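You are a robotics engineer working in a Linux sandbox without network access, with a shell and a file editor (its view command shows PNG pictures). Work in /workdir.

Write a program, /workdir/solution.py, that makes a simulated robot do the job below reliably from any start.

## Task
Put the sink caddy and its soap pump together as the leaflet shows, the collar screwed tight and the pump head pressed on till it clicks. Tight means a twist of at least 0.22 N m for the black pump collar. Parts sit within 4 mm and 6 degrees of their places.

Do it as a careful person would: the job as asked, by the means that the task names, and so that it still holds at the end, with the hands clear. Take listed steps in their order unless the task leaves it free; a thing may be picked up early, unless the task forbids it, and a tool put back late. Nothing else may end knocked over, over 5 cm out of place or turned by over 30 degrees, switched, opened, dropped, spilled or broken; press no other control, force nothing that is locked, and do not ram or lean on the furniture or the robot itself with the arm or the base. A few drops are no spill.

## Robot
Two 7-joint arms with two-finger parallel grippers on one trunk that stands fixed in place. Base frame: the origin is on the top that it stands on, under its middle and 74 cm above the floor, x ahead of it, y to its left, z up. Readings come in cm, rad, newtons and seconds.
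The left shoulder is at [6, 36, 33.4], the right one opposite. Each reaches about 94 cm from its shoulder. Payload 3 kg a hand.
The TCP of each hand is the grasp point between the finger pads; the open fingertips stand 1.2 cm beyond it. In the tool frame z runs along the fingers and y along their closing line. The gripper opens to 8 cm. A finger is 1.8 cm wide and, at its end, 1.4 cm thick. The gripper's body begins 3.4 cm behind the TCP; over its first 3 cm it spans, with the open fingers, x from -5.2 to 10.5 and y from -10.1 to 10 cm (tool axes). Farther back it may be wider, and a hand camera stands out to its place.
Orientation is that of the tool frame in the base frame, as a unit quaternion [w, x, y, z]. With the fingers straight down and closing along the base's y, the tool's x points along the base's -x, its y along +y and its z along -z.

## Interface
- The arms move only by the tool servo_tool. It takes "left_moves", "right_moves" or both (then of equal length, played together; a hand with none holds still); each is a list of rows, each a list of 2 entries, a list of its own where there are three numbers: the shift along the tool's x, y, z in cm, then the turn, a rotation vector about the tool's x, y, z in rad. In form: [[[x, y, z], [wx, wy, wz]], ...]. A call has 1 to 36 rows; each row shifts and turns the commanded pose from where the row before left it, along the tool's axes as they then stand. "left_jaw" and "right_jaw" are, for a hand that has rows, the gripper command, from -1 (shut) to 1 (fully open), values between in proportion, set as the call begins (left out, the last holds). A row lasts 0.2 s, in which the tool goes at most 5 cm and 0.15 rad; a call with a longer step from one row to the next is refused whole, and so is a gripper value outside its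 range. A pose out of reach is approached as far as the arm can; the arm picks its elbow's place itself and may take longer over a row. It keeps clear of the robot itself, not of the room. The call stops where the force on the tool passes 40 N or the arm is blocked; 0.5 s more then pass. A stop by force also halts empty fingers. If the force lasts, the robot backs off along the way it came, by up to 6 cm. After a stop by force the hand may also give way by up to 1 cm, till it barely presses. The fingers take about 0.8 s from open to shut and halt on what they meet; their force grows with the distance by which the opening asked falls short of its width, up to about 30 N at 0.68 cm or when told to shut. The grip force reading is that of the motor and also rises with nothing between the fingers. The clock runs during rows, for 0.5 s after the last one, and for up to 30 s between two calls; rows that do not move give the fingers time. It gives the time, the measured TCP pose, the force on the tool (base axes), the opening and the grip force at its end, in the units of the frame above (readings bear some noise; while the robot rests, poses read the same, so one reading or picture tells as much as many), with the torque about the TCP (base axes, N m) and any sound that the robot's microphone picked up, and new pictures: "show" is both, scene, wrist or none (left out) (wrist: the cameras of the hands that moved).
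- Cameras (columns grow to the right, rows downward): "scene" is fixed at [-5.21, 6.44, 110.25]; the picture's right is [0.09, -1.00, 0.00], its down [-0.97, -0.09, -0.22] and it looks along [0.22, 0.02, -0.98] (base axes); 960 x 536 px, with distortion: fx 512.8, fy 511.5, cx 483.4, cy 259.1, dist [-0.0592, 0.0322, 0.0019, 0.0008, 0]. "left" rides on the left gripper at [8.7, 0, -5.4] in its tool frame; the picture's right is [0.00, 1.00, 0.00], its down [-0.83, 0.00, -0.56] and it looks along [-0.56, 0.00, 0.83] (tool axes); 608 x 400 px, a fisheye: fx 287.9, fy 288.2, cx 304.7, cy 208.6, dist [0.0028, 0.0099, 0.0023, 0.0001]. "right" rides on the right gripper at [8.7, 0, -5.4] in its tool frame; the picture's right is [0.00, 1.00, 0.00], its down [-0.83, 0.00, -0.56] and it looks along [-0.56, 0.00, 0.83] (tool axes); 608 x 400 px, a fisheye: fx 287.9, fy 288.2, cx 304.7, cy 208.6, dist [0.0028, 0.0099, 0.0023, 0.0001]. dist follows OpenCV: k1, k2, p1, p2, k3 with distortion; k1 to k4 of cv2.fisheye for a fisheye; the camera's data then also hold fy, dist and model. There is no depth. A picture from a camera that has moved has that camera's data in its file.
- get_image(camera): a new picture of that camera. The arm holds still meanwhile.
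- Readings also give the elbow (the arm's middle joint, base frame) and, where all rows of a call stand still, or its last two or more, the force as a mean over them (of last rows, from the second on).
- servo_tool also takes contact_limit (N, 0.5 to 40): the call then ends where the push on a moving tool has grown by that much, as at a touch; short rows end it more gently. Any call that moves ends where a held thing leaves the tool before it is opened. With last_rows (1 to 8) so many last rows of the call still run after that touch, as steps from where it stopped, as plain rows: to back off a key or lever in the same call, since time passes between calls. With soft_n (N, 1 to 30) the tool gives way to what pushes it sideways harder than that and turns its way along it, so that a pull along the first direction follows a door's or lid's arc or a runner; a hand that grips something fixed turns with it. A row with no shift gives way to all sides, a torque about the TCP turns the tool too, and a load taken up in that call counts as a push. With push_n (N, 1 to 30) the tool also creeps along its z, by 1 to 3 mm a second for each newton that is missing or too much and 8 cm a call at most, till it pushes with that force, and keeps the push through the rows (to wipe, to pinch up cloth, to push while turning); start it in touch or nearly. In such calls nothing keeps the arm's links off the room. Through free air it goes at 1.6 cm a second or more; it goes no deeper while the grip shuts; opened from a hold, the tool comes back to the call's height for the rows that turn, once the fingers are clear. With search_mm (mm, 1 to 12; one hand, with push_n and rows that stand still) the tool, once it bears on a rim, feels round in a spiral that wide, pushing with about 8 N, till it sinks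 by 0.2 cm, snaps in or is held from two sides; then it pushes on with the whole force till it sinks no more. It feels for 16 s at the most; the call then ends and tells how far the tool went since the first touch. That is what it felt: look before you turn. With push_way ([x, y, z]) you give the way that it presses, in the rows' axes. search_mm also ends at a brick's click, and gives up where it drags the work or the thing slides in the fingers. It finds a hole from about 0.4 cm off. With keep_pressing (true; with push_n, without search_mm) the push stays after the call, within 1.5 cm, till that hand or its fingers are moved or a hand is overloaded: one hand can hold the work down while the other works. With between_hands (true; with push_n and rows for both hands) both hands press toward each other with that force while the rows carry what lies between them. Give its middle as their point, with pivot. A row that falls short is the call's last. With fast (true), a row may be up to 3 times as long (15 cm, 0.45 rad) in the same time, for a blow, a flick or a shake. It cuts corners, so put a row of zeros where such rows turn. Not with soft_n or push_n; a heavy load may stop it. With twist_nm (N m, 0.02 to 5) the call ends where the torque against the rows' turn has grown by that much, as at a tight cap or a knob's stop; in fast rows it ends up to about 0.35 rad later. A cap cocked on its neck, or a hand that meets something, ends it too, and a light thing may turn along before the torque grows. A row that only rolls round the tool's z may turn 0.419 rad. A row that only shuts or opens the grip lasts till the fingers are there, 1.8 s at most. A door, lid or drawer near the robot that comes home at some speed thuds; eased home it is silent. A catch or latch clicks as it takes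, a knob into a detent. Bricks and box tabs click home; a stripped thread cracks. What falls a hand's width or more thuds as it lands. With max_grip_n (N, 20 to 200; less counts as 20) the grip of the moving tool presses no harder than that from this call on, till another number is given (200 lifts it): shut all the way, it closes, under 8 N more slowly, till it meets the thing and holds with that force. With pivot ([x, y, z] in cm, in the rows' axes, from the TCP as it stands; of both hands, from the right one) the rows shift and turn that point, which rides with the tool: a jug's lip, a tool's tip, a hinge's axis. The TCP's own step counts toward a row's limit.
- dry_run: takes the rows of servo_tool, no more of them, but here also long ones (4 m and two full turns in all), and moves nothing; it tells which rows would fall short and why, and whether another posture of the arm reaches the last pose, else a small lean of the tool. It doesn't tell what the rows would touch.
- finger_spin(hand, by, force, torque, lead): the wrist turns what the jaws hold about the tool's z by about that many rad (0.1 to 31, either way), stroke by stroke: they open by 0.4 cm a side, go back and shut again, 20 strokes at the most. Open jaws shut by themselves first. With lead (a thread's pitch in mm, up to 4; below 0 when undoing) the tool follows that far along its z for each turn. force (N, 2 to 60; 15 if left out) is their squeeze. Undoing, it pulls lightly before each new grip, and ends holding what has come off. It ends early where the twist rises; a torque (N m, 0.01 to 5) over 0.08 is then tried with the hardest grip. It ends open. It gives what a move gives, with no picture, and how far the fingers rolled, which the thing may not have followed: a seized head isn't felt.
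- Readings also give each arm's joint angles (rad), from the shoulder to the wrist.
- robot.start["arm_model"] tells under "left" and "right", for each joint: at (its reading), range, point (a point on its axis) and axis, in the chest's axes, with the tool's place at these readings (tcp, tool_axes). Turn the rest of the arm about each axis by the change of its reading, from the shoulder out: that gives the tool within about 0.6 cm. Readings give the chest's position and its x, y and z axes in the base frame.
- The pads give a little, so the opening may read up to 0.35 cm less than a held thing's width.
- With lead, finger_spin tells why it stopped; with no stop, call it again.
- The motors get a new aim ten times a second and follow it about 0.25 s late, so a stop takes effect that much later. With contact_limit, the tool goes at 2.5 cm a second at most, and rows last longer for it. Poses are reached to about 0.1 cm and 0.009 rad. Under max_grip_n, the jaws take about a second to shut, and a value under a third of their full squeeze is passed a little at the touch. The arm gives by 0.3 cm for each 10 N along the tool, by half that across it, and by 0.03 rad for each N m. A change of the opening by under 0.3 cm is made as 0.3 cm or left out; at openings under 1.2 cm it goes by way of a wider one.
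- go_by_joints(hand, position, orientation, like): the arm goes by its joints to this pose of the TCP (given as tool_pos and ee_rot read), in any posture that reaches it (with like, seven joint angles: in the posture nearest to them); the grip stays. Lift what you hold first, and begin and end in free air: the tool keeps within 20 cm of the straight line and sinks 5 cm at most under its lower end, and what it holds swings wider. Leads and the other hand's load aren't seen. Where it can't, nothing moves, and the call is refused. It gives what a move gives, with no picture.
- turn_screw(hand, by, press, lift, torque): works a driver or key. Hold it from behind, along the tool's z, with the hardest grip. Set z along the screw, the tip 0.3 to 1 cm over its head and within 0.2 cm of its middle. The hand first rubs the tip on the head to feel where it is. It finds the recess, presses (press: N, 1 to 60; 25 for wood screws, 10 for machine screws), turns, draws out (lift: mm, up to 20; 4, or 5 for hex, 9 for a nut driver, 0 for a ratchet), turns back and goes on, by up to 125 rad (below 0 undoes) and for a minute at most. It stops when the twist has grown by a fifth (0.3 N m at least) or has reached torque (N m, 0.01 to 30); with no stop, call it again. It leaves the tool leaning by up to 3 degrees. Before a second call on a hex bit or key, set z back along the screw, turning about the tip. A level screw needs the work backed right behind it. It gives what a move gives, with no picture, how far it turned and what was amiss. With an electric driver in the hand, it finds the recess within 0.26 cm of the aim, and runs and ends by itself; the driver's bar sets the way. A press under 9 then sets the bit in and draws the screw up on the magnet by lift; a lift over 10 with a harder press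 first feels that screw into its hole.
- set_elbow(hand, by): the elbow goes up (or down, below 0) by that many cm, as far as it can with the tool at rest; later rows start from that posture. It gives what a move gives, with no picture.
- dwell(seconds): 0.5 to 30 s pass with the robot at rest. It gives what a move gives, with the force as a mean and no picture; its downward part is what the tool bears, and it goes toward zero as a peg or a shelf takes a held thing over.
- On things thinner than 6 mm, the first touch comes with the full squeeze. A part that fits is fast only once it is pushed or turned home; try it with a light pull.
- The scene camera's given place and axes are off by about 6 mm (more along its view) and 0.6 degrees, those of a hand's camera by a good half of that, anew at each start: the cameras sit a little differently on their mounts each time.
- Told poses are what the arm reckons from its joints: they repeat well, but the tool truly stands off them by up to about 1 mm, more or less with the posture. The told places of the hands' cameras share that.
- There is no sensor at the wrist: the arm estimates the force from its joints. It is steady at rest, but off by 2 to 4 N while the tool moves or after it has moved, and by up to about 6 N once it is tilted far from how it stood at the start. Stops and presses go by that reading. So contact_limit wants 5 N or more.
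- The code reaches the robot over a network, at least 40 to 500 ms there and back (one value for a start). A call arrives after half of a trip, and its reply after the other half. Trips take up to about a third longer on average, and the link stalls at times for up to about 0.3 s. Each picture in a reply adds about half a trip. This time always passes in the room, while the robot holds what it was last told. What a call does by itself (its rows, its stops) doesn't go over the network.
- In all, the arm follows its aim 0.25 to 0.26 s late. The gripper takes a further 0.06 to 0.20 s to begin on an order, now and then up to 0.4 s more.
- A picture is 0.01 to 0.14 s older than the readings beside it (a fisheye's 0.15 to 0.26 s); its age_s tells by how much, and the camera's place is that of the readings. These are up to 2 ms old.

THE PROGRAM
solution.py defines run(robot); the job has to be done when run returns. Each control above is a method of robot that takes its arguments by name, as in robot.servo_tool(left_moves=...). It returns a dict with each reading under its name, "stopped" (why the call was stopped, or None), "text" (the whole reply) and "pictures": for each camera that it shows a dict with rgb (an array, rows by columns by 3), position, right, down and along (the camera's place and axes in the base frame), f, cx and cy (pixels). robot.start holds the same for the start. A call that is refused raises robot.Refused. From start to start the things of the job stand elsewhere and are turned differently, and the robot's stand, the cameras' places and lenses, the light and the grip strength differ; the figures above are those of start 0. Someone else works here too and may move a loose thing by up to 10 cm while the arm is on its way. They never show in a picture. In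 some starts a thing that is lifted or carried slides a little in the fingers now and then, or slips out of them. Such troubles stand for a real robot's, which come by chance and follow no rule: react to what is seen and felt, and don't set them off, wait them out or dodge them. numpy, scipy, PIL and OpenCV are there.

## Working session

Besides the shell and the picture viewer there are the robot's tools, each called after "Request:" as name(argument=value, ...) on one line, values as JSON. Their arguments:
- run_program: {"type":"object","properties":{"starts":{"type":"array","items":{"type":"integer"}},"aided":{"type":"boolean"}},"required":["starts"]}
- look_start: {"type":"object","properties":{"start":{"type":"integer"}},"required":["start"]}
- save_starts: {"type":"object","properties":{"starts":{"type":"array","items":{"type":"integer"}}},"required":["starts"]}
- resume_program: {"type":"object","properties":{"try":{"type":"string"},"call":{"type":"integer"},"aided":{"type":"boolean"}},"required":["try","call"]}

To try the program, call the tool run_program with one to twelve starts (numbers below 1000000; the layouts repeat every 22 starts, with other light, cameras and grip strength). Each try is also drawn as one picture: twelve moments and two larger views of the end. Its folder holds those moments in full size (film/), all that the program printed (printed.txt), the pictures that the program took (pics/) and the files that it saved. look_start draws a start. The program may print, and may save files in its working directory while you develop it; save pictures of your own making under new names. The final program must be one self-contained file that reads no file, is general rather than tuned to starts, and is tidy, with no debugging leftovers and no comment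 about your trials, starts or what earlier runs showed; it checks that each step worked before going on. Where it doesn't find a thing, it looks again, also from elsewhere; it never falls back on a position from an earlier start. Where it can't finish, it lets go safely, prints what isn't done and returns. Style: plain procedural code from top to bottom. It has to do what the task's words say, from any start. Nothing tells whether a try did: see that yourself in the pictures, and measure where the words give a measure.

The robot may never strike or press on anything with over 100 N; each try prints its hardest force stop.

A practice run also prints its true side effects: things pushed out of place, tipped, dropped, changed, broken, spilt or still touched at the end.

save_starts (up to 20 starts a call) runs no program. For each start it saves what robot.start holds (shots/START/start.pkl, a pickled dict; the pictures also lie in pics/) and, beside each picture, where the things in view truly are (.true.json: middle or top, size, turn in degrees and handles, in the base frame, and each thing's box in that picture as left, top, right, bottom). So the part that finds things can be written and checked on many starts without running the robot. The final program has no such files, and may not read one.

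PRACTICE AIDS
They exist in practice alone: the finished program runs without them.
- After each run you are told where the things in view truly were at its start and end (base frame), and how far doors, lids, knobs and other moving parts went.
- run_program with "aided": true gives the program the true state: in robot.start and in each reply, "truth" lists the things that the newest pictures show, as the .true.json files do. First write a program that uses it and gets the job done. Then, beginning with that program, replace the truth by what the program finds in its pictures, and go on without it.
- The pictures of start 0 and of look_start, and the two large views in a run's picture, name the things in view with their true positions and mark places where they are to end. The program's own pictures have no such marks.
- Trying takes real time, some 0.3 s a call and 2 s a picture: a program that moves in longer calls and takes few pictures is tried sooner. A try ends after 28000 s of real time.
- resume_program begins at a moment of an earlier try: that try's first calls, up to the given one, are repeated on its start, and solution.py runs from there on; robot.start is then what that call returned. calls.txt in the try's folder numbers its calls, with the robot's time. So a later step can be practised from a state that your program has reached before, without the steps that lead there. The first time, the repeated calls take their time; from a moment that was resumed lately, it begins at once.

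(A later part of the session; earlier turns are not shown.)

Request:
run_program(starts=[51,53,56,58,61,64,66,67,69,59], aided=true)

```text
start 51: the program ran to its end; ended at 213 s after 98 calls; force stops 0; side effects: none; picture: runs/019_start51/film.png
truly, at the start (base frame, cm): square soap bottle middle [40.9, 34.1, 6.6], turned 17.0 degrees; white pump barrel middle [45.3, 22.6, 6.7], turned -90.0 degrees; steel valve ball middle [50.2, 23.0, 1.5], turned 168.0 degrees; pump spring middle [40.1, 17.4, 1.1], turned 179.0 degrees; pump plunger middle [34.3, 39.9, 3.0], turned 79.0 degrees; square rail post middle [47.8, -21.9, 7.5], turned -2.0 degrees; square rail post middle [47.6, -28.3, 7.5], turned -2.0 degrees; steel cloth rail middle [36.4, -35.8, 2.7], turned -92.0 degrees; slatted drip grid middle [28.7, -23.0, 1.5], turned -178.0 degrees; scouring stone middle [17.0, -21.0, 1.3], turned -63.0 degrees; orange brush cup middle [38.0, -21.5, 2.9], turned 152.0 degrees; wooden palm brush middle [39.1, -29.0, 4.5], turned -92.0 degrees; black pump collar middle [20.0, 28.2, 1.4], turned 114.0 degrees; steel pump head middle [25.9, 43.5, 1.2], turned -2.0 degrees; caddy leaflet middle [63.5, 0.8, 13.3], turned -90.0 degrees; blue pump board middle [36.8, 29.8, 2.5], turned -90.0 degrees
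truly, at the end (base frame, cm): square soap bottle middle [32.6, 10.6, 6.4], turned 90.0 degrees; white pump barrel middle [32.6, 10.6, 7.5], turned -105.0 degrees; steel valve ball middle [50.2, 23.0, 1.5], turned 168.0 degrees; pump spring middle [40.1, 17.4, 1.1], turned 179.0 degrees; pump plunger middle [34.3, 39.9, 3.0], turned 79.0 degrees; square rail post middle [47.8, -21.9, 7.5], turned -2.0 degrees; square rail post middle [47.6, -28.3, 7.5], turned -2.0 degrees; steel cloth rail middle [36.4, -35.8, 2.7], turned -92.0 degrees; slatted drip grid middle [28.7, -23.0, 1.5], turned -178.0 degrees; scouring stone middle [17.0, -21.0, 1.3], turned -63.0 degrees; orange brush cup middle [38.0, -21.5, 2.9], turned 152.0 degrees; wooden palm brush middle [39.1, -29.0, 4.5], turned -92.0 degrees; black pump collar middle [20.0, 28.2, 1.4], turned 114.0 degrees; steel pump head middle [25.9, 43.5, 1.2], turned -2.0 degrees; green caddy base middle [34.0, 0.8, 1.2], turned -90.0 degrees; blue pump board middle [36.8, 29.8, 2.5], turned -90.0 degrees
ball: there is no way to grip the ball
ball: there is no way to grip the ball
ball: there is no way to grip the ball
ball: there is no way to grip the ball
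ball: there is no way to grip the ball
ball: there is no way to grip the ball
ile "solution.py", line 2457, in note
    if DEV.ntrouble>=int(json.load(open('/workdir/modes.json')).get('max',99)): raise Abort('too many troubles')
                                                                                ^^^^^^^^^^^^^^^^^^^^^^^^^^^^^^^^
<run_path>.Abort: too many troubles

t 213 cpu 146 calls 98

start 53: the program ran to its end; ended at 991 s after 516 calls; force stops 0; side effects: caddy rail is still touched; picture: runs/019_start53/film.png
truly, at the start (base frame, cm): square soap bottle middle [40.2, 39.8, 6.6], turned -101.0 degrees; white pump barrel middle [45.4, 21.3, 6.7], turned -91.0 degrees; steel valve ball middle [40.4, 30.6, 1.5], turned 59.0 degrees; pump spring middle [47.0, 42.4, 1.1], turned 51.0 degrees; pump plunger middle [50.7, 29.9, 3.0], turned 96.0 degrees; square rail post middle [46.3, -22.1, 7.5], turned 5.0 degrees; square rail post middle [46.8, -28.4, 7.5], turned 5.0 degrees; steel cloth rail middle [36.4, -37.2, 2.7], turned -85.0 degrees; slatted drip grid middle [22.0, -23.8, 1.4], turned 151.0 degrees; scouring stone middle [23.9, -32.0, 2.1], turned 11.0 degrees; orange brush cup middle [39.6, -27.0, 2.9], turned 137.0 degrees; wooden palm brush middle [31.4, -32.1, 4.5], turned -2.0 degrees; black pump collar middle [23.8, 31.6, 2.2], turned -63.0 degrees; steel pump head middle [21.9, 25.4, 2.0], turned -83.0 degrees; caddy leaflet middle [64.5, 4.1, 13.3], turned -90.0 degrees; blue pump board middle [37.0, 28.7, 2.5], turned -91.0 degrees
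truly, at the end (base frame, cm): square soap bottle middle [32.6, 10.6, 6.4], turned -90.0 degrees; square rail post middle [37.6, -27.8, 7.3], turned -86.0 degrees; square rail post middle [37.8, -15.9, 7.2], turned 92.0 degrees; steel cloth rail middle [37.7, -21.7, 12.3], turned -1.0 degrees; slatted drip grid middle [21.9, -23.8, 1.4], turned 151.0 degrees; scouring stone middle [23.9, -32.0, 2.1], turned 11.0 degrees; orange brush cup middle [41.5, -19.4, 2.9], turned 136.0 degrees; wooden palm brush middle [31.4, -32.0, 4.5], turned -2.0 degrees; black pump collar middle [32.6, 10.6, 12.4], turned -25.0 degrees; steel pump head middle [30.6, 10.6, 16.5], turned -90.0 degrees; blue caddy board middle [37.3, -29.0, 1.4], turned -85.0 degrees; green caddy base middle [34.0, 0.8, 1.2], turned -90.0 degrees; yellow tube plug middle [19.7, -66.2, 0.8], turned -90.0 degrees; caddy leaflet middle [64.5, 4.1, 13.3], turned -90.0 degrees
rail: the right hand did not arrive (stopped in row 7 (right hand): the force on the tool 
rail: the right hand did not arrive (stopped in row 3 (right hand): the force on the tool 
rail: the right hand did not arrive (stopped in row 2 (right hand): the force on the tool 
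rail: the rail does not go in
rail: the right hand did not arrive (stopped in row 4 (right hand): the force on the tool 
rail: the right hand did not arrive (stopped in row 2 (right hand): the force on the tool 
ile "solution.py", line 2457, in note
    if DEV.ntrouble>=int(json.load(open('/workdir/modes.json')).get('max',99)): raise Abort('too many troubles')
                                                                                ^^^^^^^^^^^^^^^^^^^^^^^^^^^^^^^^
<run_path>.Abort: too many troubles

t 991 cpu 244 calls 516

start 56: the program ran to its end; ended at 686 s after 212 calls; force stops 0; side effects: none; picture: runs/019_start56/film.png
truly, at the start (base frame, cm): square soap bottle middle [32.3, 40.4, 6.6], turned 172.0 degrees; white pump barrel middle [45.3, 22.6, 6.7], turned -90.0 degrees; steel valve ball middle [43.0, 26.7, 1.5], turned 40.0 degrees; pump spring middle [40.8, 17.5, 1.1], turned -139.0 degrees; pump plunger middle [35.0, 23.6, 3.0], turned 24.0 degrees; square rail post middle [47.6, -25.2, 7.5], turned 1.0 degrees; square rail post middle [47.7, -31.6, 7.5], turned 1.0 degrees; steel cloth rail middle [36.9, -39.7, 2.7], turned -89.0 degrees; slatted drip grid middle [25.9, -23.9, 1.5], turned 2.0 degrees; scouring stone middle [29.1, -33.8, 2.1], turned 1.0 degrees; orange brush cup middle [40.1, -21.4, 2.9], turned 14.0 degrees; wooden palm brush middle [39.3, -32.8, 4.5], turned -89.0 degrees; black pump collar middle [25.3, 26.6, 2.2], turned 86.0 degrees; steel pump head middle [18.8, 40.6, 1.2], turned 15.0 degrees; caddy leaflet middle [63.7, 2.3, 13.3], turned -90.0 degrees; blue pump board middle [36.8, 29.8, 2.5], turned -90.0 degrees
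truly, at the end (base frame, cm): square soap bottle middle [32.6, 10.6, 6.4], turned -179.0 degrees; pump plunger middle [32.6, 10.6, 14.4], turned -37.0 degrees; square rail post middle [47.6, -25.2, 7.5], turned 1.0 degrees; square rail post middle [47.7, -31.6, 7.5], turned 1.0 degrees; steel cloth rail middle [36.9, -39.7, 2.7], turned -89.0 degrees; slatted drip grid middle [25.9, -23.9, 1.5], turned 2.0 degrees; scouring stone middle [29.1, -33.8, 2.1], turned 1.0 degrees; orange brush cup middle [40.1, -21.4, 2.9], turned 14.0 degrees; wooden palm brush middle [39.3, -32.8, 4.5], turned -89.0 degrees; black pump collar middle [32.6, 10.6, 12.4], turned 58.0 degrees; steel pump head middle [18.8, 40.6, 1.2], turned 15.0 degrees; green caddy base middle [34.0, 0.8, 1.2], turned -90.0 degrees; blue pump board middle [36.8, 29.8, 2.5], turned -90.0 degrees; caddy leaflet middle [63.7, 2.3, 13.3], turned -90.0 degrees
head: there is no way to grip the head
head: there is no way to grip the head
head: there is no way to grip the head
head: there is no way to grip the head
head: there is no way to grip the head
head: there is no way to grip the head
ile "solution.py", line 2457, in note
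    if DEV.ntrouble>=int(json.load(open('/workdir/modes.json')).get('max',99)): raise Abort('too many troubles')
                                                                                ^^^^^^^^^^^^^^^^^^^^^^^^^^^^^^^^
<run_path>.Abort: too many troubles

t 686 cpu 496 calls 212

start 58: the program ran to its end; ended at 888 s after 470 calls; force stops 0; side effects: none; picture: runs/019_start58/film.png
truly, at the start (base frame, cm): square soap bottle middle [29.4, 19.5, 6.6], turned 166.0 degrees; white pump barrel middle [45.3, 22.6, 6.7], turned -90.0 degrees; steel valve ball middle [49.3, 36.2, 1.5], turned 179.0 degrees; pump spring middle [44.1, 29.3, 1.9], turned -5.0 degrees; pump plunger middle [22.6, 17.4, 2.2], turned 74.0 degrees; square rail post middle [46.8, -24.1, 7.5], turned -1.0 degrees; square rail post middle [46.7, -30.5, 7.5], turned -1.0 degrees; steel cloth rail middle [35.5, -38.2, 2.7], turned -91.0 degrees; slatted drip grid middle [28.1, -23.7, 1.5], turned -1.0 degrees; scouring stone middle [17.0, -24.6, 1.3], turned -104.0 degrees; orange brush cup middle [38.3, -23.4, 2.9], turned -91.0 degrees; wooden palm brush middle [34.4, -31.4, 4.5], turned -4.0 degrees; black pump collar middle [30.1, 46.5, 1.4], turned 142.0 degrees; steel pump head middle [28.0, 26.8, 2.0], turned -67.0 degrees; caddy leaflet middle [63.7, 3.2, 13.3], turned -90.0 degrees; green caddy base middle [34.0, 0.8, 1.2], turned -90.0 degrees
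truly, at the end (base frame, cm): square soap bottle middle [32.6, 10.6, 6.4], turned -179.0 degrees; pump plunger middle [32.5, 10.6, 14.4], turned 149.0 degrees; square rail post middle [37.8, -10.7, 6.9], turned -90.0 degrees; square rail post middle [37.8, 5.4, 6.9], turned 90.0 degrees; steel cloth rail middle [37.9, -3.4, 11.9], turned 0.0 degrees; slatted drip grid middle [32.3, 1.5, 2.5], turned -90.0 degrees; scouring stone middle [32.0, 1.6, 4.5], turned 90.0 degrees; orange brush cup middle [32.2, -8.0, 3.1], turned 59.0 degrees; wooden palm brush middle [32.0, -8.1, 5.2], turned 70.0 degrees; black pump collar middle [32.6, 10.6, 12.4], turned 118.0 degrees; steel pump head middle [30.6, 10.6, 16.5], turned -89.0 degrees; blue caddy board middle [37.2, -30.2, 1.4], turned -91.0 degrees; blue pump board middle [36.8, 29.8, 2.5], turned -90.0 degrees
The caddy and its pump are put together.
t 888 cpu 216 calls 467

start 61: the program ran to its end; ended at 274 s after 97 calls; force stops 0; side effects: none; picture: runs/019_start61/film.png
truly, at the start (base frame, cm): square soap bottle middle [37.8, 43.0, 6.6], turned 67.0 degrees; white pump barrel middle [45.3, 32.6, 6.7], turned -90.0 degrees; steel valve ball middle [31.5, 26.4, 0.7], turned 154.0 degrees; pump spring middle [37.4, 28.7, 1.9], turned -86.0 degrees; pump plunger middle [42.5, 25.3, 0.6], turned 162.0 degrees; square rail post middle [44.1, -13.4, 7.5], turned 3.0 degrees; square rail post middle [44.5, -19.8, 7.5], turned 3.0 degrees; steel cloth rail middle [33.8, -28.3, 2.7], turned -87.0 degrees; slatted drip grid middle [18.0, -16.1, 1.2], turned -2.0 degrees; scouring stone middle [25.9, -22.6, 2.1], turned 3.0 degrees; orange brush cup middle [30.3, -11.3, 2.9],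 turned 69.0 degrees; wooden palm brush middle [36.0, -21.3, 4.5], turned -87.0 degrees; black pump collar middle [30.5, 49.4, 2.2], turned 17.0 degrees; steel pump head middle [24.1, 41.0, 2.0], turned -136.0 degrees; caddy leaflet middle [62.6, 8.8, 13.3], turned -92.0 degrees; blue pump board middle [36.8, 39.8, 2.5], turned -90.0 degrees
truly, at the end (base frame, cm): square soap bottle middle [32.7, 20.6, 6.4], turned 90.0 degrees; white pump barrel middle [32.7, 20.6, 7.5], turned -105.0 degrees; steel valve ball middle [31.5, 26.4, 0.7], turned 154.0 degrees; pump spring middle [37.4, 28.7, 1.9], turned -86.0 degrees; pump plunger middle [42.5, 25.3, 0.6], turned 162.0 degrees; square rail post middle [44.1, -13.4, 7.5], turned 3.0 degrees; square rail post middle [44.5, -19.8, 7.5], turned 3.0 degrees; steel cloth rail middle [33.8, -28.3, 2.7], turned -87.0 degrees; slatted drip grid middle [18.0, -16.1, 1.2], turned -2.0 degrees; scouring stone middle [25.9, -22.6, 2.1], turned 3.0 degrees; orange brush cup middle [30.3, -11.3, 2.9], turned 69.0 degrees; wooden palm brush middle [36.0, -21.3, 4.5], turned -87.0 degrees; black pump collar middle [30.5, 49.4, 2.2], turned 17.0 degrees; steel pump head middle [24.1, 41.0, 2.0], turned -136.0 degrees; green caddy base middle [34.0, 10.8, 1.2], turned -90.0 degrees; blue pump board middle [36.8, 39.8, 2.5], turned -90.0 degrees
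ball: there is no way to grip the ball
ball: there is no way to grip the ball
ball: there is no way to grip the ball
ball: there is no way to grip the ball
ball: there is no way to grip the ball
ball: there is no way to grip the ball
ile "solution.py", line 2457, in note
    if DEV.ntrouble>=int(json.load(open('/workdir/modes.json')).get('max',99)): raise Abort('too many troubles')
                                                                                ^^^^^^^^^^^^^^^^^^^^^^^^^^^^^^^^
<run_path>.Abort: too many troubles

t 274 cpu 204 calls 97

start 64: the program ran to its end; ended at 977 s after 510 calls; force stops 0; side effects: none; picture: runs/019_start64/film.png
truly, at the start (base frame, cm): square soap bottle middle [47.5, 43.3, 6.6], turned -77.0 degrees; white pump barrel middle [45.5, 31.8, 6.7], turned -88.0 degrees; steel valve ball middle [36.7, 39.0, 1.5], turned 106.0 degrees; pump spring middle [38.8, 28.3, 1.9], turned -21.0 degrees; pump plunger middle [50.0, 28.3, 3.0], turned 168.0 degrees; square rail post middle [43.0, -14.0, 7.5], turned 9.0 degrees; square rail post middle [43.9, -20.4, 7.5], turned 9.0 degrees; steel cloth rail middle [34.2, -29.8, 2.7], turned -81.0 degrees; slatted drip grid middle [24.5, -16.8, 1.5], turned 9.0 degrees; scouring stone middle [19.1, -25.7, 1.8], turned 142.0 degrees; orange brush cup middle [31.2, -23.8, 2.9], turned 126.0 degrees; wooden palm brush middle [43.3, -8.8, 4.5], turned 163.0 degrees; black pump collar middle [32.1, 33.9, 2.2], turned 163.0 degrees; steel pump head middle [30.5, 49.2, 2.0], turned -145.0 degrees; caddy leaflet middle [63.5, 6.7, 13.3], turned -92.0 degrees; blue pump board middle [36.7, 38.6, 2.5], turned -88.0 degrees
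truly, at the end (base frame, cm): square soap bottle middle [32.6, 20.6, 6.4], turned -89.0 degrees; pump plunger middle [32.5, 20.6, 14.4], turned -7.0 degrees; square rail post middle [37.8, -0.7, 6.9], turned 90.0 degrees; square rail post middle [37.8, 15.3, 6.9], turned 90.0 degrees; steel cloth rail middle [37.7, 6.9, 11.9], turned 0.0 degrees; slatted drip grid middle [32.3, 11.7, 2.5], turned -90.0 degrees; scouring stone middle [32.1, 11.7, 4.5], turned -94.0 degrees; orange brush cup middle [32.3, 2.0, 3.1], turned -80.0 degrees; wooden palm brush middle [32.2, 1.9, 5.2], turned -1.0 degrees; black pump collar middle [32.6, 20.6, 12.4], turned 125.0 degrees; steel pump head middle [30.6, 20.6, 16.5], turned -90.0 degrees; blue pump board middle [36.7, 38.6, 2.5], turned -88.0 degrees; blue caddy board middle [34.5, -21.6, 1.4], turned -81.0 degrees
The caddy and its pump are put together.
t 977 cpu 248 calls 505

start 66: the program ran to its end; ended at 1319 s after 638 calls; force stops 0; side effects: none; picture: runs/019_start66/film.png
truly, at the start (base frame, cm): square soap bottle middle [35.6, 48.0, 6.3], turned 75.0 degrees; white pump barrel middle [46.7, 26.8, 6.7], turned -89.0 degrees; steel valve ball middle [49.2, 31.7, 1.5], turned 37.0 degrees; pump spring middle [26.1, 23.2, 1.9], turned -16.0 degrees; pump plunger middle [35.7, 35.2, 3.0], turned -1.0 degrees; square rail post middle [46.9, -18.1, 7.5], turned -2.0 degrees; square rail post middle [46.7, -24.5, 7.5], turned -2.0 degrees; steel cloth rail middle [35.4, -32.1, 2.7], turned -92.0 degrees; slatted drip grid middle [23.1, -17.6, 1.4], turned 96.0 degrees; scouring stone middle [9.2, -21.1, 1.3], turned -164.0 degrees; orange brush cup middle [40.2, -16.2, 2.9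], turned -18.0 degrees; wooden palm brush middle [38.2, -25.3, 4.5], turned -92.0 degrees; black pump collar middle [22.9, 36.8, 1.9], turned -4.0 degrees; caddy leaflet middle [63.8, 5.5, 13.3], turned -89.0 degrees; blue pump board middle [38.1, 33.9, 2.5], turned -89.0 degrees; green caddy base middle [34.0, 5.8, 1.2], turned -90.0 degrees
truly, at the end (base frame, cm): square soap bottle middle [32.6, 15.6, 6.4], turned 91.0 degrees; square rail post middle [37.8, -5.7, 6.9], turned -90.0 degrees; square rail post middle [37.8, 10.3, 6.9], turned 90.0 degrees; steel cloth rail middle [37.8, 1.3, 11.9], turned 0.0 degrees; slatted drip grid middle [32.3, 6.5, 2.8], turned -90.0 degrees; scouring stone middle [18.1, 5.9, 1.3], turned 92.0 degrees; orange brush cup middle [32.1, -3.0, 3.1], turned -138.0 degrees; wooden palm brush middle [38.2, -25.3, 4.5], turned -92.0 degrees; black pump collar middle [32.6, 15.6, 12.4], turned -161.0 degrees; steel pump head middle [30.6, 15.6, 16.5], turned -89.0 degrees; green caddy base middle [34.0, 5.8, 1.2], turned -90.0 degrees; blue pump board middle [38.1, 33.9, 2.5], turned -89.0 degrees; blue caddy board middle [37.2, -24.0, 1.4], turned -92.0 degrees; caddy leaflet middle [63.8, 5.5, 13.3], turned -89.0 degrees
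barrel: the barrel was not gripped
ball: the ball does not go in
ball: it is not clear how the ball is held
spring: the right hand did not arrive (stopped in row 7 (right hand): the force on the too
stone: the right hand did not arrive (stopped in row 5 (right hand): the held thing left t
 in('TROUBLE','search','plan') and world.reply['t']>json.load(open('/workdir/modes.json')).get('cap',1e9): raise Abort('too long')
                                                                                                                      ^^^^^^^^^^^^^^^^^^^^^^^
<run_path>.Abort: too long

t 1319 cpu 321 calls 634

start 67: the program ran to its end; ended at 1353 s after 563 calls; force stops 0; side effects: none; picture: runs/019_start67/film.png
truly, at the start (base frame, cm): square soap bottle middle [47.8, 49.0, 6.6], turned 140.0 degrees; white pump barrel middle [45.3, 32.6, 6.7], turned -90.0 degrees; steel valve ball middle [38.7, 28.4, 1.5], turned -1.0 degrees; pump spring middle [32.1, 40.7, 1.9], turned 77.0 degrees; pump plunger middle [49.5, 37.3, 3.0], turned -179.0 degrees; square rail post middle [46.1, -11.9, 7.5], turned 1.0 degrees; square rail post middle [46.1, -18.3, 7.5], turned 1.0 degrees; steel cloth rail middle [35.2, -26.2, 2.7], turned -89.0 degrees; slatted drip grid middle [22.4, -12.3, 1.4], turned -18.0 degrees; scouring stone middle [11.7, -14.5, 1.3], turned 47.0 degrees; orange brush cup middle [39.4, -10.7, 2.9], turned 155.0 degrees; wooden palm brush middle [37.6, -19.4, 4.5], turned -89.0 degrees; black pump collar middle [17.3, 53.8, 1.4], turned -15.0 degrees; steel pump head middle [18.4, 33.3, 1.2], turned 79.0 degrees; blue pump board middle [36.8, 39.8, 2.5], turned -90.0 degrees; caddy leaflet middle [64.6, 13.7, 13.3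], turned -89.0 degrees
truly, at the end (base frame, cm): square soap bottle middle [32.6, 20.6, 6.4], turned -179.0 degrees; pump plunger middle [32.5, 20.6, 14.4], turned 51.0 degrees; square rail post middle [37.8, 15.3, 6.9], turned -90.0 degrees; square rail post middle [37.8, -0.7, 6.9], turned 90.0 degrees; steel cloth rail middle [37.8, 6.8, 11.9], turned 0.0 degrees; slatted drip grid middle [32.3, 11.7, 2.5], turned -90.0 degrees; scouring stone middle [32.0, 12.3, 4.5], turned -89.0 degrees; orange brush cup middle [32.3, 2.1, 3.1], turned 17.0 degrees; wooden palm brush middle [32.3, 2.1, 5.2], turned 78.0 degrees; black pump collar middle [32.6, 20.6, 12.4], turned -7.0 degrees; steel pump head middle [30.6, 20.6, 16.5], turned -90.0 degrees; blue pump board middle [36.8, 39.8, 2.5], turned -90.0 degrees; blue caddy board middle [36.6, -18.2, 1.4], turned -89.0 degrees; caddy leaflet middle [64.6, 13.7, 13.3], turned -89.0 degrees
bottle: the bottle is not where it was
head: the head cannot be set in as it is held
The caddy and its pump are put together.
t 1352 cpu 344 calls 559

start 69: the program ran to its end; ended at 1236 s after 563 calls; force stops 0; side effects: none; picture: runs/019_start69/film.png
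truly, at the start (base frame, cm): square soap bottle middle [43.1, 52.9, 6.6], turned -5.0 degrees; white pump barrel middle [40.3, 37.6, 6.7], turned -90.0 degrees; steel valve ball middle [34.7, 32.5, 0.7], turned 75.0 degrees; pump spring middle [29.2, 35.0, 1.9], turned -65.0 degrees; pump plunger middle [25.7, 32.3, 2.2], turned 52.0 degrees; square rail post middle [41.7, -9.1, 7.5], turned -5.0 degrees; square rail post middle [41.2, -15.4, 7.5], turned -5.0 degrees; steel cloth rail middle [29.5, -22.4, 2.7], turned -95.0 degrees; slatted drip grid middle [23.1, -27.8, 1.2], turned 8.0 degrees; scouring stone middle [15.9, -15.9, 1.8], turned 98.0 degrees; orange brush cup middle [33.3, -7.8, 2.9], turned -95.0 degrees; wooden palm brush middle [32.6, -15.7, 4.5], turned -95.0 degrees; black pump collar middle [13.1, 54.8, 1.4], turned -8.0 degrees; steel pump head middle [25.4, 51.9, 2.0], turned 155.0 degrees; caddy leaflet middle [58.6, 16.6, 13.3], turned -92.0 degrees; blue pump board middle [31.8, 44.8, 2.5], turned -90.0 degrees
truly, at the end (base frame, cm): square soap bottle middle [27.6, 25.6, 6.4], turned 91.0 degrees; pump plunger middle [27.5, 25.6, 14.4], turned 121.0 degrees; square rail post middle [32.8, 4.3, 6.9], turned 90.0 degrees; square rail post middle [32.8, 20.2, 6.9], turned -90.0 degrees; steel cloth rail middle [32.8, 11.8, 11.9], turned 0.0 degrees; slatted drip grid middle [27.2, 16.6, 2.5], turned -91.0 degrees; scouring stone middle [27.1, 16.6, 4.5], turned -92.0 degrees; orange brush cup middle [27.1, 7.0, 3.1], turned 161.0 degrees; wooden palm brush middle [27.1, 7.1, 5.2], turned 68.0 degrees; black pump collar middle [27.6, 25.6, 12.4], turned -31.0 degrees; steel pump head middle [25.6, 25.5, 16.5], turned -86.0 degrees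; caddy leaflet middle [58.6, 16.6, 13.3], turned -92.0 degrees; blue pump board middle [31.8, 44.8, 2.5], turned -90.0 degrees
head: the head cannot be set in as it is held
head: the head cannot be set in as it is held
grid: the right arm was stopped (stopped in row 8 (right hand): the arm was blocked (arm n
The caddy and its pump are put together.
t 1236 cpu 343 calls 543

start 59: the program ran to its end; ended at 1308 s after 551 calls; force stops 0; side effects: none; picture: runs/019_start59/film.png
truly, at the start (base frame, cm): square soap bottle middle [43.1, 49.8, 6.6], turned -112.0 degrees; white pump barrel middle [45.2, 31.9, 6.7], turned -89.0 degrees; steel valve ball middle [51.5, 31.5, 0.7], turned -76.0 degrees; pump spring middle [36.4, 35.5, 1.9], turned 27.0 degrees; pump plunger middle [40.8, 36.0, 3.0], turned 84.0 degrees; square rail post middle [47.2, -12.2, 7.5], turned 2.0 degrees; square rail post middle [47.4, -18.6, 7.5], turned 2.0 degrees; steel cloth rail middle [36.7, -26.9, 2.7], turned -88.0 degrees; slatted drip grid middle [21.2, -12.2, 1.2], turned -54.0 degrees; scouring stone middle [15.2, -25.3, 1.3], turned 4.0 degrees; orange brush cup middle [31.3, -10.9, 2.9], turned 147.0 degrees; wooden palm brush middle [47.7, -7.3, 4.5], turned 104.0 degrees; black pump collar middle [22.5, 51.6, 1.8], turned 41.0 degrees; steel pump head middle [25.4, 44.5, 2.0], turned 52.0 degrees; caddy leaflet middle [64.7, 10.1, 13.3], turned -90.0 degrees; blue pump board middle [36.6, 39.0, 2.5], turned -89.0 degrees
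truly, at the end (base frame, cm): square soap bottle middle [32.6, 20.6, 6.4], turned -89.0 degrees; pump plunger middle [32.6, 20.6, 14.4], turned 8.0 degrees; square rail post middle [37.8, -0.7, 6.9], turned 90.0 degrees; square rail post middle [37.8, 15.2, 6.9], turned 90.0 degrees; steel cloth rail middle [37.8, 6.7, 11.9], turned 0.0 degrees; slatted drip grid middle [32.3, 11.6, 2.5], turned -90.0 degrees; scouring stone middle [32.2, 11.4, 4.5], turned -94.0 degrees; orange brush cup middle [32.2, 2.1, 3.1], turned -75.0 degrees; wooden palm brush middle [47.0, -0.8, 2.3], turned -175.0 degrees; black pump collar middle [32.6, 20.6, 12.4], turned 18.0 degrees; steel pump head middle [30.6, 20.6, 16.5], turned -88.0 degrees; blue caddy board middle [37.9, -18.8, 1.4], turned -88.0 degrees; caddy leaflet middle [64.7, 10.1, 13.3], turned -90.0 degrees; green caddy base middle [34.0, 10.8, 1.2], turned -90.0 degrees; blue pump board middle [36.7, 38.9, 2.5], turned -89.0 degrees
ball: the left hand did not arrive (stopped in row 7 (left hand): the force on the tool ch
spring: the left hand did not arrive (stopped in row 6 (left hand): the held thing left th
spring: the spring is not where it was
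grid: the grid cannot be set in as it is held
brush: the right hand did not arrive (stopped in row 5 (right hand): the held thing left t
 in('TROUBLE','search','plan') and world.reply['t']>json.load(open('/workdir/modes.json')).get('cap',1e9): raise Abort('too long')
                                                                                                                      ^^^^^^^^^^^^^^^^^^^^^^^
<run_path>.Abort: too long

t 1307 cpu 331 calls 550
```

```bash
cd /workdir
for d in runs/019_*; do echo $d $(grep END $d/log.txt); done; grep -h "TROUBLE\|SOUND\|STOP\|REFUSED\|MOVED\|glide missed" runs/019_start53/log.txt | cut -c1-250 | head -30; grep -n "MARK\|after\|search \|confirm\|plan" runs/019_start53/log.txt | cut -c1-220 | sed -n '1,200p' | grep -i "post\|rail" | head -40
```

```text
runs/019_start51 [98 t213 r726] END cpu 146 rss 365
runs/019_start53 [516 t991 r2224] END cpu 244 rss 349
runs/019_start56 [212 t686 r1656] END cpu 496 rss 374
runs/019_start58 [467 t888 r1901] END cpu 216 rss 364
runs/019_start59 [550 t1307 r2473] END cpu 331 rss 391
runs/019_start61 [97 t274 r854] END cpu 204 rss 357
runs/019_start64 [505 t977 r2037] END cpu 248 rss 363
runs/019_start66 [634 t1319 r2635] END cpu 321 rss 371
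runs/019_start67 [559 t1352 r2722] END cpu 344 rss 370
runs/019_start69 [543 t1236 r2504] END cpu 343 rss 358
[220 t467 r1088] STOP finger_spin the twist at the wrist rose to the torque asked for
[249 t527 r1185] SOUND servo_tool snap
[278 t571 r1267] STOP servo_tool stopped in row 2 (right hand): it sank and bears again, or is held from two sides; the commanded pose is now the measured one
[307 t636 r1390] glide missed right None [-0.06 -0.09 -0.31] [-0.    0.    0.01] [ 0.58 -0.12  0.09  2.68  0.06  0.6   0.62] right joints allow a turn about the tool's z of: [1.396, -4.363]
[318 t654 r1421] glide missed right stopped in row 7 (right hand): the force on the tool changed by as much as was asked; the commanded pose now lies on the row's line, as far along as the tool got [ 0.05 -0.04  0.1 ] [ 0. -0.  0.] [-0.18  0.15 -0.07
[318 t654 r1421] TROUBLE rail the right hand did not arrive (stopped in row 7 (right hand): the force on the tool changed by as much as was asked; the commanded pose now lies on the row's line, as far along as the tool got)
[398 t790 r1681] glide missed right stopped in row 3 (right hand): the force on the tool changed by as much as was asked; the commanded pose now lies on the row's line, as far along as the tool got [-0.29 -0.39  0.81] [ 0.  0. -0.] [ 0.09  0.04  0.09
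[398 t790 r1681] TROUBLE rail the right hand did not arrive (stopped in row 3 (right hand): the force on the tool changed by as much as was asked; the commanded pose now lies on the row's line, as far along as the tool got)
[415 t816 r1753] glide missed right stopped in row 2 (right hand): the force on the tool changed by as much as was asked; the commanded pose now lies on the row's line, as far along as the tool got [0.14 0.   0.57] [-0.  0.  0.] [ 0.09 -0.11  0.12  2
[415 t816 r1753] TROUBLE rail the right hand did not arrive (stopped in row 2 (right hand): the force on the tool changed by as much as was asked; the commanded pose now lies on the row's line, as far along as the tool got)
[424 t829 r1791] MOVED cup [39.9, -26.0, 2.9] [40.1, -24.7, 2.9] 0
[432 t841 r1834] MOVED cup [40.2, -24.5, 2.9] [40.3, -22.8, 2.9] 0
[461 t903 r1994] TROUBLE rail the rail does not go in
[480 t929 r2058] glide missed right None [-0.06  0.16  0.26] [-0.    0.01 -0.  ] [ 0.09 -0.18  0.02  2.95 -1.94  0.32  0.51] right joints allow a turn about the tool's z of: [1.571, -4.189]
[484 t930 r2070] MOVED cup [40.3, -22.5, 2.9] [41.3, -20.0, 2.9] 0
[486 t932 r2076] MOVED cup [41.3, -19.9, 2.9] [41.5, -19.4, 2.9] 0
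[499 t960 r2140] glide missed right stopped in row 4 (right hand): the force on the tool changed by as much as was asked; the commanded pose now lies on the row's line, as far along as the tool got [-0.23  0.09  0.68] [ 0.  0. -0.] [ 0.21 -0.14  0.2 
[499 t960 r2140] TROUBLE rail the right hand did not arrive (stopped in row 4 (right hand): the force on the tool changed by as much as was asked; the commanded pose now lies on the row's line, as far along as the tool got)
[516 t991 r2224] glide missed right stopped in row 2 (right hand): the force on the tool changed by as much as was asked; the commanded pose now lies on the row's line, as far along as the tool got [-0.25 -0.05  0.54] [-0.  0. -0.] [ 0.25  0.04  0.17
[516 t991 r2224] TROUBLE rail the right hand did not arrive (stopped in row 2 (right hand): the force on the tool changed by as much as was asked; the commanded pose now lies on the row's line, as far along as the tool got)
    note('TROUBLE', name, trouble)  # DEV
31:[38 t61 r241] search post 1 0.89 [ 46.85 -28.46   7.48] 0.31 TRUE post 1=[46.3, -22.1, 7.5] y5.0 t0
33:[38 t61 r244] search post 2 0.85 [ 46.29 -22.02   7.47] 0.49 TRUE post 2=[46.8, -28.4, 7.5] y5.0 t0
36:[38 t61 r248] search rail 0.6 [ 36.43 -37.23   2.72] 89.86 TRUE rail=[36.4, -37.2, 2.7] y-85.0 t90
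193:[255 t538 r1201] === MARK post 1
194:[255 t538 r1203] plan post 1 ('right', np.float64(1.3), array([ 0.13,  0.  , 10.28]), array([-0.26,  0.  , -0.97]), array([ 0.12, -0.12, -0.04,  2.65,  0.43,  0.65,  1.23]))
196:[258 t545 r1210] confirm post 1 [ 46.79 -28.49   7.49] s0.86 lean[-0.06  0.15] 0.86 0.89 TRUE post 1=[46.3, -22.1, 7.5] y5.0 t0
198:[260 t548 r1215] confirm post 1 [ 46.79 -28.52   7.53] s0.91 lean[-0.02  0.57] 0.91 0.89 TRUE post 1=[46.3, -22.1, 7.5] y5.0 t0
214:[283 t581 r1282] after post 1 [37.92  5.33  6.92] s0.75 lean[-0.06  0.22] 0.74 [0.74 0.74] [ 0.03 -0.    0.03] 0.01 TRUE post 1=[46.3, -22.1, 7.5] y5.0 t0
215:[283 t581 r1282] === MARK post 2
216:[283 t581 r1283] plan post 2 ('right', np.float64(1.1), array([-0. ,  0. , 10.3]), array([ 0.,  0., -1.]), array([ 0.34, -0.1 ,  0.  ,  2.62, -0.01,  0.62, -1.31]))
218:[286 t589 r1290] confirm post 2 [ 46.24 -22.02   7.46] s0.89 lean[-0.14  0.98] 0.86 0.85 TRUE post 2=[37.8, 5.3, 6.9] y90.0 t0
220:[288 t592 r1294] confirm post 2 [ 46.24 -22.05   7.49] s0.93 lean[-0.21  1.77] 0.9 0.85 TRUE post 2=[37.8, 5.3, 6.9] y90.0 t0
236:[311 t640 r1401] after post 2 [ 37.87 -10.6    6.94] s0.67 lean[-0.09  0.06] 0.67 [0.67 0.67] [0.01 0.04 0.09] 0.02 TRUE post 2=[37.8, 5.3, 6.9] y90.0 t0
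237:[311 t640 r1401] === MARK rail
238:[311 t640 r1406] plan rail ('right', np.float64(5.3), array([ 0.82,  0.  , 19.23]), array([-0.97,  0.  ,  0.26]), array([-0.29, -0.05, -0.11,  2.89,  0.41,  0.85, -0.91]))
239:[315 t649 r1415] confirm rail [ 36.47 -37.22   2.72] s0.83 lean[-57.11  -4.58] 0.68 0.6 TRUE rail=[36.4, -37.2, 2.7] y-85.0 t90
240:[317 t652 r1418] confirm rail [ 36.49 -37.24   2.74] s0.79 lean[-57.12  -4.54] 0.66 0.6 TRUE rail=[36.4, -37.2, 2.7] y-85.0 t90
243:[321 t659 r1428] plan rail ('right', np.float64(7.0), array([ 0.5 ,  0.  , 19.45]), array([-1.,  0., -0.]), array([-1.65,  0.51,  1.4 ,  2.74,  2.55, -0.47, -2.92]))
244:[325 t668 r1437] confirm rail [ 36.42 -37.17   2.74] s0.80 lean[-57.1   -4.76] 0.72 0.6 TRUE rail=[36.4, -37.2, 2.7] y-85.0 t90
245:[327 t670 r1441] confirm rail [ 36.39 -37.17   2.77] s0.77 lean[-57.1   -4.74] 0.71 0.6 TRUE rail=[36.4, -37.2, 2.7] y-85.0 t90
272:[372 t746 r1584] after rail [37.72 -3.66 12.  ] s0.67 lean[ -0.16 -57.3 ] 0.59 [0.46 0.59] [ 0.07 -0.81 -0.05] 0.0 TRUE rail=[37.7, -3.8, 11.9] y0.0 t90
273:[372 t746 r1587] plan rail ('right', np.float64(2.4), array([ 0.5 ,  0.  , 19.45]), array([-1.,  0., -0.]), array([ 0.26, -0.08,  0.29,  2.52,  0.2 ,  0.93, -1.15]))
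274:[376 t756 r1595] confirm rail [37.81 -3.7  12.  ] s0.62 lean[ -0.38 -57.29] 0.61 0.59 TRUE rail=[37.7, -3.8, 11.9] y0.0 t90
275:[378 t759 r1599] confirm rail [37.81 -3.73 12.02] s0.63 lean[ -0.25 -57.29] 0.62 0.59 TRUE rail=[37.7, -3.8, 11.9] y0.0 t90
```

```bash
cd /workdir; sed -n '246,272p' runs/019_start53/log.txt | cut -c1-200 | grep -v "watch\|in hand"; for s in 58 66 64 59; do echo == $s; awk '/MARK rail/,/MARK cup/' runs/019_start$s/log.txt | grep "plan\|miss\|slid\|through\|after\|TROUBLE" | cut -c1-190; done
```

```text
[329 t674 r1444] gripped rail 1.68 1.75 [-1.4 -0.1 -0.2]
[336 t685 r1465] base [34.15  0.64  1.2 ] -0.08 0.42 0.58 173.21 base=[34.0, 0.8, 1.2] y-90.0 t0
[344 t703 r1495] both rail [ 38.08 -22.66  11.87] s0.73 lean[ -0.43 -57.28] post 2 [ 37.93 -10.72   6.94] s0.80 lean[-0.28 -0.04] TRUE rail=[38.0, -22.7, 11.9] y0.0 t89 post 2=[37.8, 5.3, 6.9] y90.0 t
[344 t703 r1495] miss rail [-0.26  0.68  0.44]
[347 t705 r1501] both rail [ 37.77 -21.99  12.03] s0.73 lean[ -0.45 -57.29] post 2 [ 37.9  -10.65   6.94] s0.81 lean[-0.38 -0.11] TRUE rail=[37.7, -22.1, 12.0] y0.0 t91 post 2=[37.8, 5.3, 6.9] y90.0 t
[347 t705 r1501] miss rail [0.   0.07 0.01]
[349 t711 r1510] slid rail None short 0.05 [-1.7 -0.7  0.3] [ 0.04 -0.05  0.05]
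[350 t711 r1511] through post 2 [ 37.9  -10.65   6.94] s0.24 lean[-0.38 -0.11] [0.31 0.02 0.71 0.47 0.17 0.93 0.2  1.63] TRUE post 2=[37.8, 5.3, 6.9] y90.0 t0
[360 t729 r1549] both rail [37.94 -6.67 12.05] s0.57 lean[ -1.06 -57.29] post 1 [37.94  5.33  6.92] s0.82 lean[-0.07 -0.04] TRUE rail=[37.9, -6.7, 12.0] y-1.0 t90 post 1=[37.8, -10.7, 6.9] y-90.0 t0
[360 t729 r1549] miss rail [-0.19  0.77  0.02]
[363 t732 r1557] both rail [37.95 -6.   12.09] s0.61 lean[ -0.5  -57.29] post 1 [37.93  5.37  6.92] s0.81 lean[-0.15 -0.1 ] TRUE rail=[37.9, -6.1, 12.1] y0.0 t90 post 1=[37.8, -10.7, 6.9] y-90.0 t0
[363 t732 r1557] miss rail [-0.13  0.1   0.03]
[365 t738 r1566] slid rail None short 0.22 [-1.6 -0.1 -0.5] [ 0.05 -0.22  0.1 ]
[366 t738 r1568] through post 1 [37.93  5.37  6.92] s0.23 lean[-0.15 -0.1 ] [0.31 0.01 0.78 0.46 0.13 0.87 0.32 1.78] TRUE post 1=[37.8, -10.5, 7.0] y-90.0 t2
[367 t740 r1572] slid rail None short 0.21 [-0.4 -0.6 -1.2] [-0.04 -0.21  0.12]
[372 t746 r1583] base [33.9   0.85  1.2 ] 0.0 0.31 0.8 2985.58 base=[34.0, 0.8, 1.2] y-90.0 t0
[372 t746 r1584] after rail [37.72 -3.66 12.  ] s0.67 lean[ -0.16 -57.3 ] 0.59 [0.46 0.59] [ 0.07 -0.81 -0.05] 0.0 TRUE rail=[37.7, -3.8, 11.9] y0.0 t90
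== 58
[295 t599 r1381] plan rail ('right', np.float64(5.7), array([-0.5 ,  0.  , 19.45]), array([1., 0., 0.]), array([ 0.76,  0.12, -0.29,  2.82,  2.59, -0.39,  1.02]))
[324 t647 r1454] miss rail [-0.22  0.66 -0.04]
[327 t649 r1460] miss rail [-0.04  0.02  0.03]
[329 t654 r1466] slid rail None short 0.08 [-1.4  0.9 -0.3] [ 0.02 -0.08 -0.03]
[330 t654 r1468] through post 2 [ 37.77 -10.78   6.9 ] s0.50 lean[-0.19 -0.09] [0.6  0.05 0.3  0.37 0.08 1.01 0.28 1.4 ] TRUE post 2=[37.8, 5.3, 6.9] y89.0 t0
[338 t670 r1511] miss rail [-0.06  0.75 -0.13]
[340 t675 r1522] slid rail None short 0.18 [-0.5 -1.1 -0.1] [ 0.01 -0.18  0.14]
[341 t675 r1524] through post 1 [37.75  5.24  6.92] s0.26 lean[-0.02  0.11] [0.58 0.32 0.59 0.38 0.06 1.01 0.27 1.67] TRUE post 1=[37.8, -10.6, 6.9] y-90.0 t0
[342 t677 r1529] slid rail None short 0.23 [-1.3 -1.1  1.7] [ 0.09 -0.23  0.09]
[347 t682 r1539] after rail [37.85 -3.35 11.93] s0.71 lean[ -0.52 -57.29] 0.66 [0.66 0.69] [ 0.15 -0.2  -0.11] 0.01 TRUE rail=[37.9, -3.4, 11.9] y0.0 t90
== 66
[450 t954 r1980] plan rail ('right', np.float64(6.2), array([ 0.5 ,  0.  , 19.45]), array([-1.,  0., -0.]), array([ 0.3 ,  0.18,  0.39,  2.74,  2.55, -0.48, -1.85]))
[473 t997 r2055] miss rail [1.62 0.98 2.96]
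[476 t1000 r2066] miss rail [-0.03  0.08 -0.14]
[478 t1007 r2075] slid rail None short 0.04 [-0.4 -0.9 -0.4] [-0.01 -0.04  0.07]
[479 t1007 r2077] through post 2 [37.88 -5.72  6.95] s0.71 lean[-0.52  0.06] [ 0.74 -0.03  0.24  0.37  0.3   1.29  0.31  1.34] TRUE post 2=[37.8, 10.3, 6.9] y89.0 t0
[486 t1024 r2127] miss rail [ 0.08  0.63 -0.09]
[488 t1031 r2142] slid rail None short 0.09 [ 0.1 -0.3 -0.3] [-0.04 -0.09  0.14]
[489 t1031 r2144] through post 1 [37.86 10.28  6.93] s0.55 lean[-0.08  0.16] [ 0.73 -0.08  0.17  0.41  0.3   1.24  0.28  1.69] TRUE post 1=[37.8, -5.5, 7.0] y-90.0 t2
[490 t1033 r2150] slid rail None short 0.08 [-0.9 -0.6 -1.2] [-0.04 -0.08  0.1 ]
[495 t1038 r2163] after rail [37.86  1.76 11.99] s0.56 lean[ -0.24 -57.3 ] 0.42 [0.42 0.42] [-0.11 -0.05 -0.08] 0.0 TRUE rail=[37.8, 1.3, 11.9] y0.0 t90
== 64
[297 t571 r1326] plan rail ('right', np.float64(6.3), array([-0.5 ,  0.  , 19.45]), array([1., 0., 0.]), array([ 0.86,  0.13, -0.07,  2.8 ,  2.62, -0.42,  1.15]))
[321 t615 r1392] miss rail [0.32 0.7  0.27]
[324 t617 r1398] miss rail [0.01 0.05 0.02]
[326 t622 r1404] slid rail None short 0.04 [ 0.1 -0.5 -1.8] [ 0.02 -0.04 -0.03]
[327 t622 r1406] through post 2 [37.85 -0.6   6.88] s0.52 lean[-0.21 -0.16] [0.71 0.08 0.2  0.55 0.05 0.96 0.31 1.47] TRUE post 2=[37.8, 15.3, 6.9] y90.0 t0
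[335 t644 r1472] miss rail [ 0.2   0.67 -0.02]
[338 t646 r1481] miss rail [ 0.03  0.09 -0.02]
[340 t652 r1490] slid rail None short 0.05 [ 0.1 -0.8 -1.7] [-0.08 -0.05  0.02]
[341 t652 r1492] through post 1 [37.85 15.38  6.92] s0.74 lean[-0.21 -0.23] [ 0.79 -0.06  0.11  0.5   0.19  0.84  0.32  1.36] TRUE post 1=[37.8, -0.7, 6.9] y90.0 t0
[342 t654 r1496] slid rail None short 0.05 [ 1.5 -3.1 -2.3] [-0.02 -0.05  0.01]
[347 t659 r1508] after rail [37.83  7.03 11.94] s0.82 lean[ -0.57 -57.29] 0.8 [0.8  0.81] [ 0.07  0.02 -0.09] 0.01 TRUE rail=[37.8, 6.9, 11.9] y0.0 t90
== 59
[351 t840 r1657] plan rail ('right', np.float64(4.4), array([ 0.48,  0.  , 19.32]), array([-0.97,  0.  ,  0.26]), array([ 0.53, -0.12, -0.05,  2.94, -0.2 ,  0.69,  0.65]))
[371 t885 r1723] miss rail [-0.3   0.61  0.19]
[374 t888 r1730] miss rail [ 0.   -0.05  0.06]
[376 t895 r1739] slid rail None short -0.02 [ 0.7 -3.8 -1.1] [0.03 0.02 0.05]
[377 t895 r1741] through post 2 [37.79 -0.58  6.86] s0.18 lean[-0.38 -0.02] [0.71 0.34 0.75 0.4  0.09 1.1  0.37 1.74] TRUE post 2=[37.8, 15.3, 6.9] y90.0 t0
[388 t922 r1793] miss rail [ 0.23  0.64 -0.13]
[391 t925 r1801] miss rail [-0.02 -0.04 -0.14]
[393 t931 r1814] slid rail None short 0.0 [ 1.5 -4.4  2.9] [ 0.06 -0.    0.2 ]
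[394 t931 r1817] through post 1 [37.85 15.46  6.86] s0.62 lean[-0.15  0.17] [ 0.66 -0.04  0.16  0.43  0.02  1.01  0.29  1.36] TRUE post 1=[37.8, -0.4, 6.9] y90.0 t3
[395 t934 r1824] slid rail None short -0.01 [ 1.2 -6.   4.9] [0.07 0.01 0.2 ]
[400 t941 r1841] after rail [37.91  6.86 12.03] s0.74 lean[ -0.57 -57.29] 0.72 [0.72 0.72] [-0.07 -0.06  0.04] 0.0 TRUE rail=[37.8, 6.7, 11.9] y0.0 t90
```

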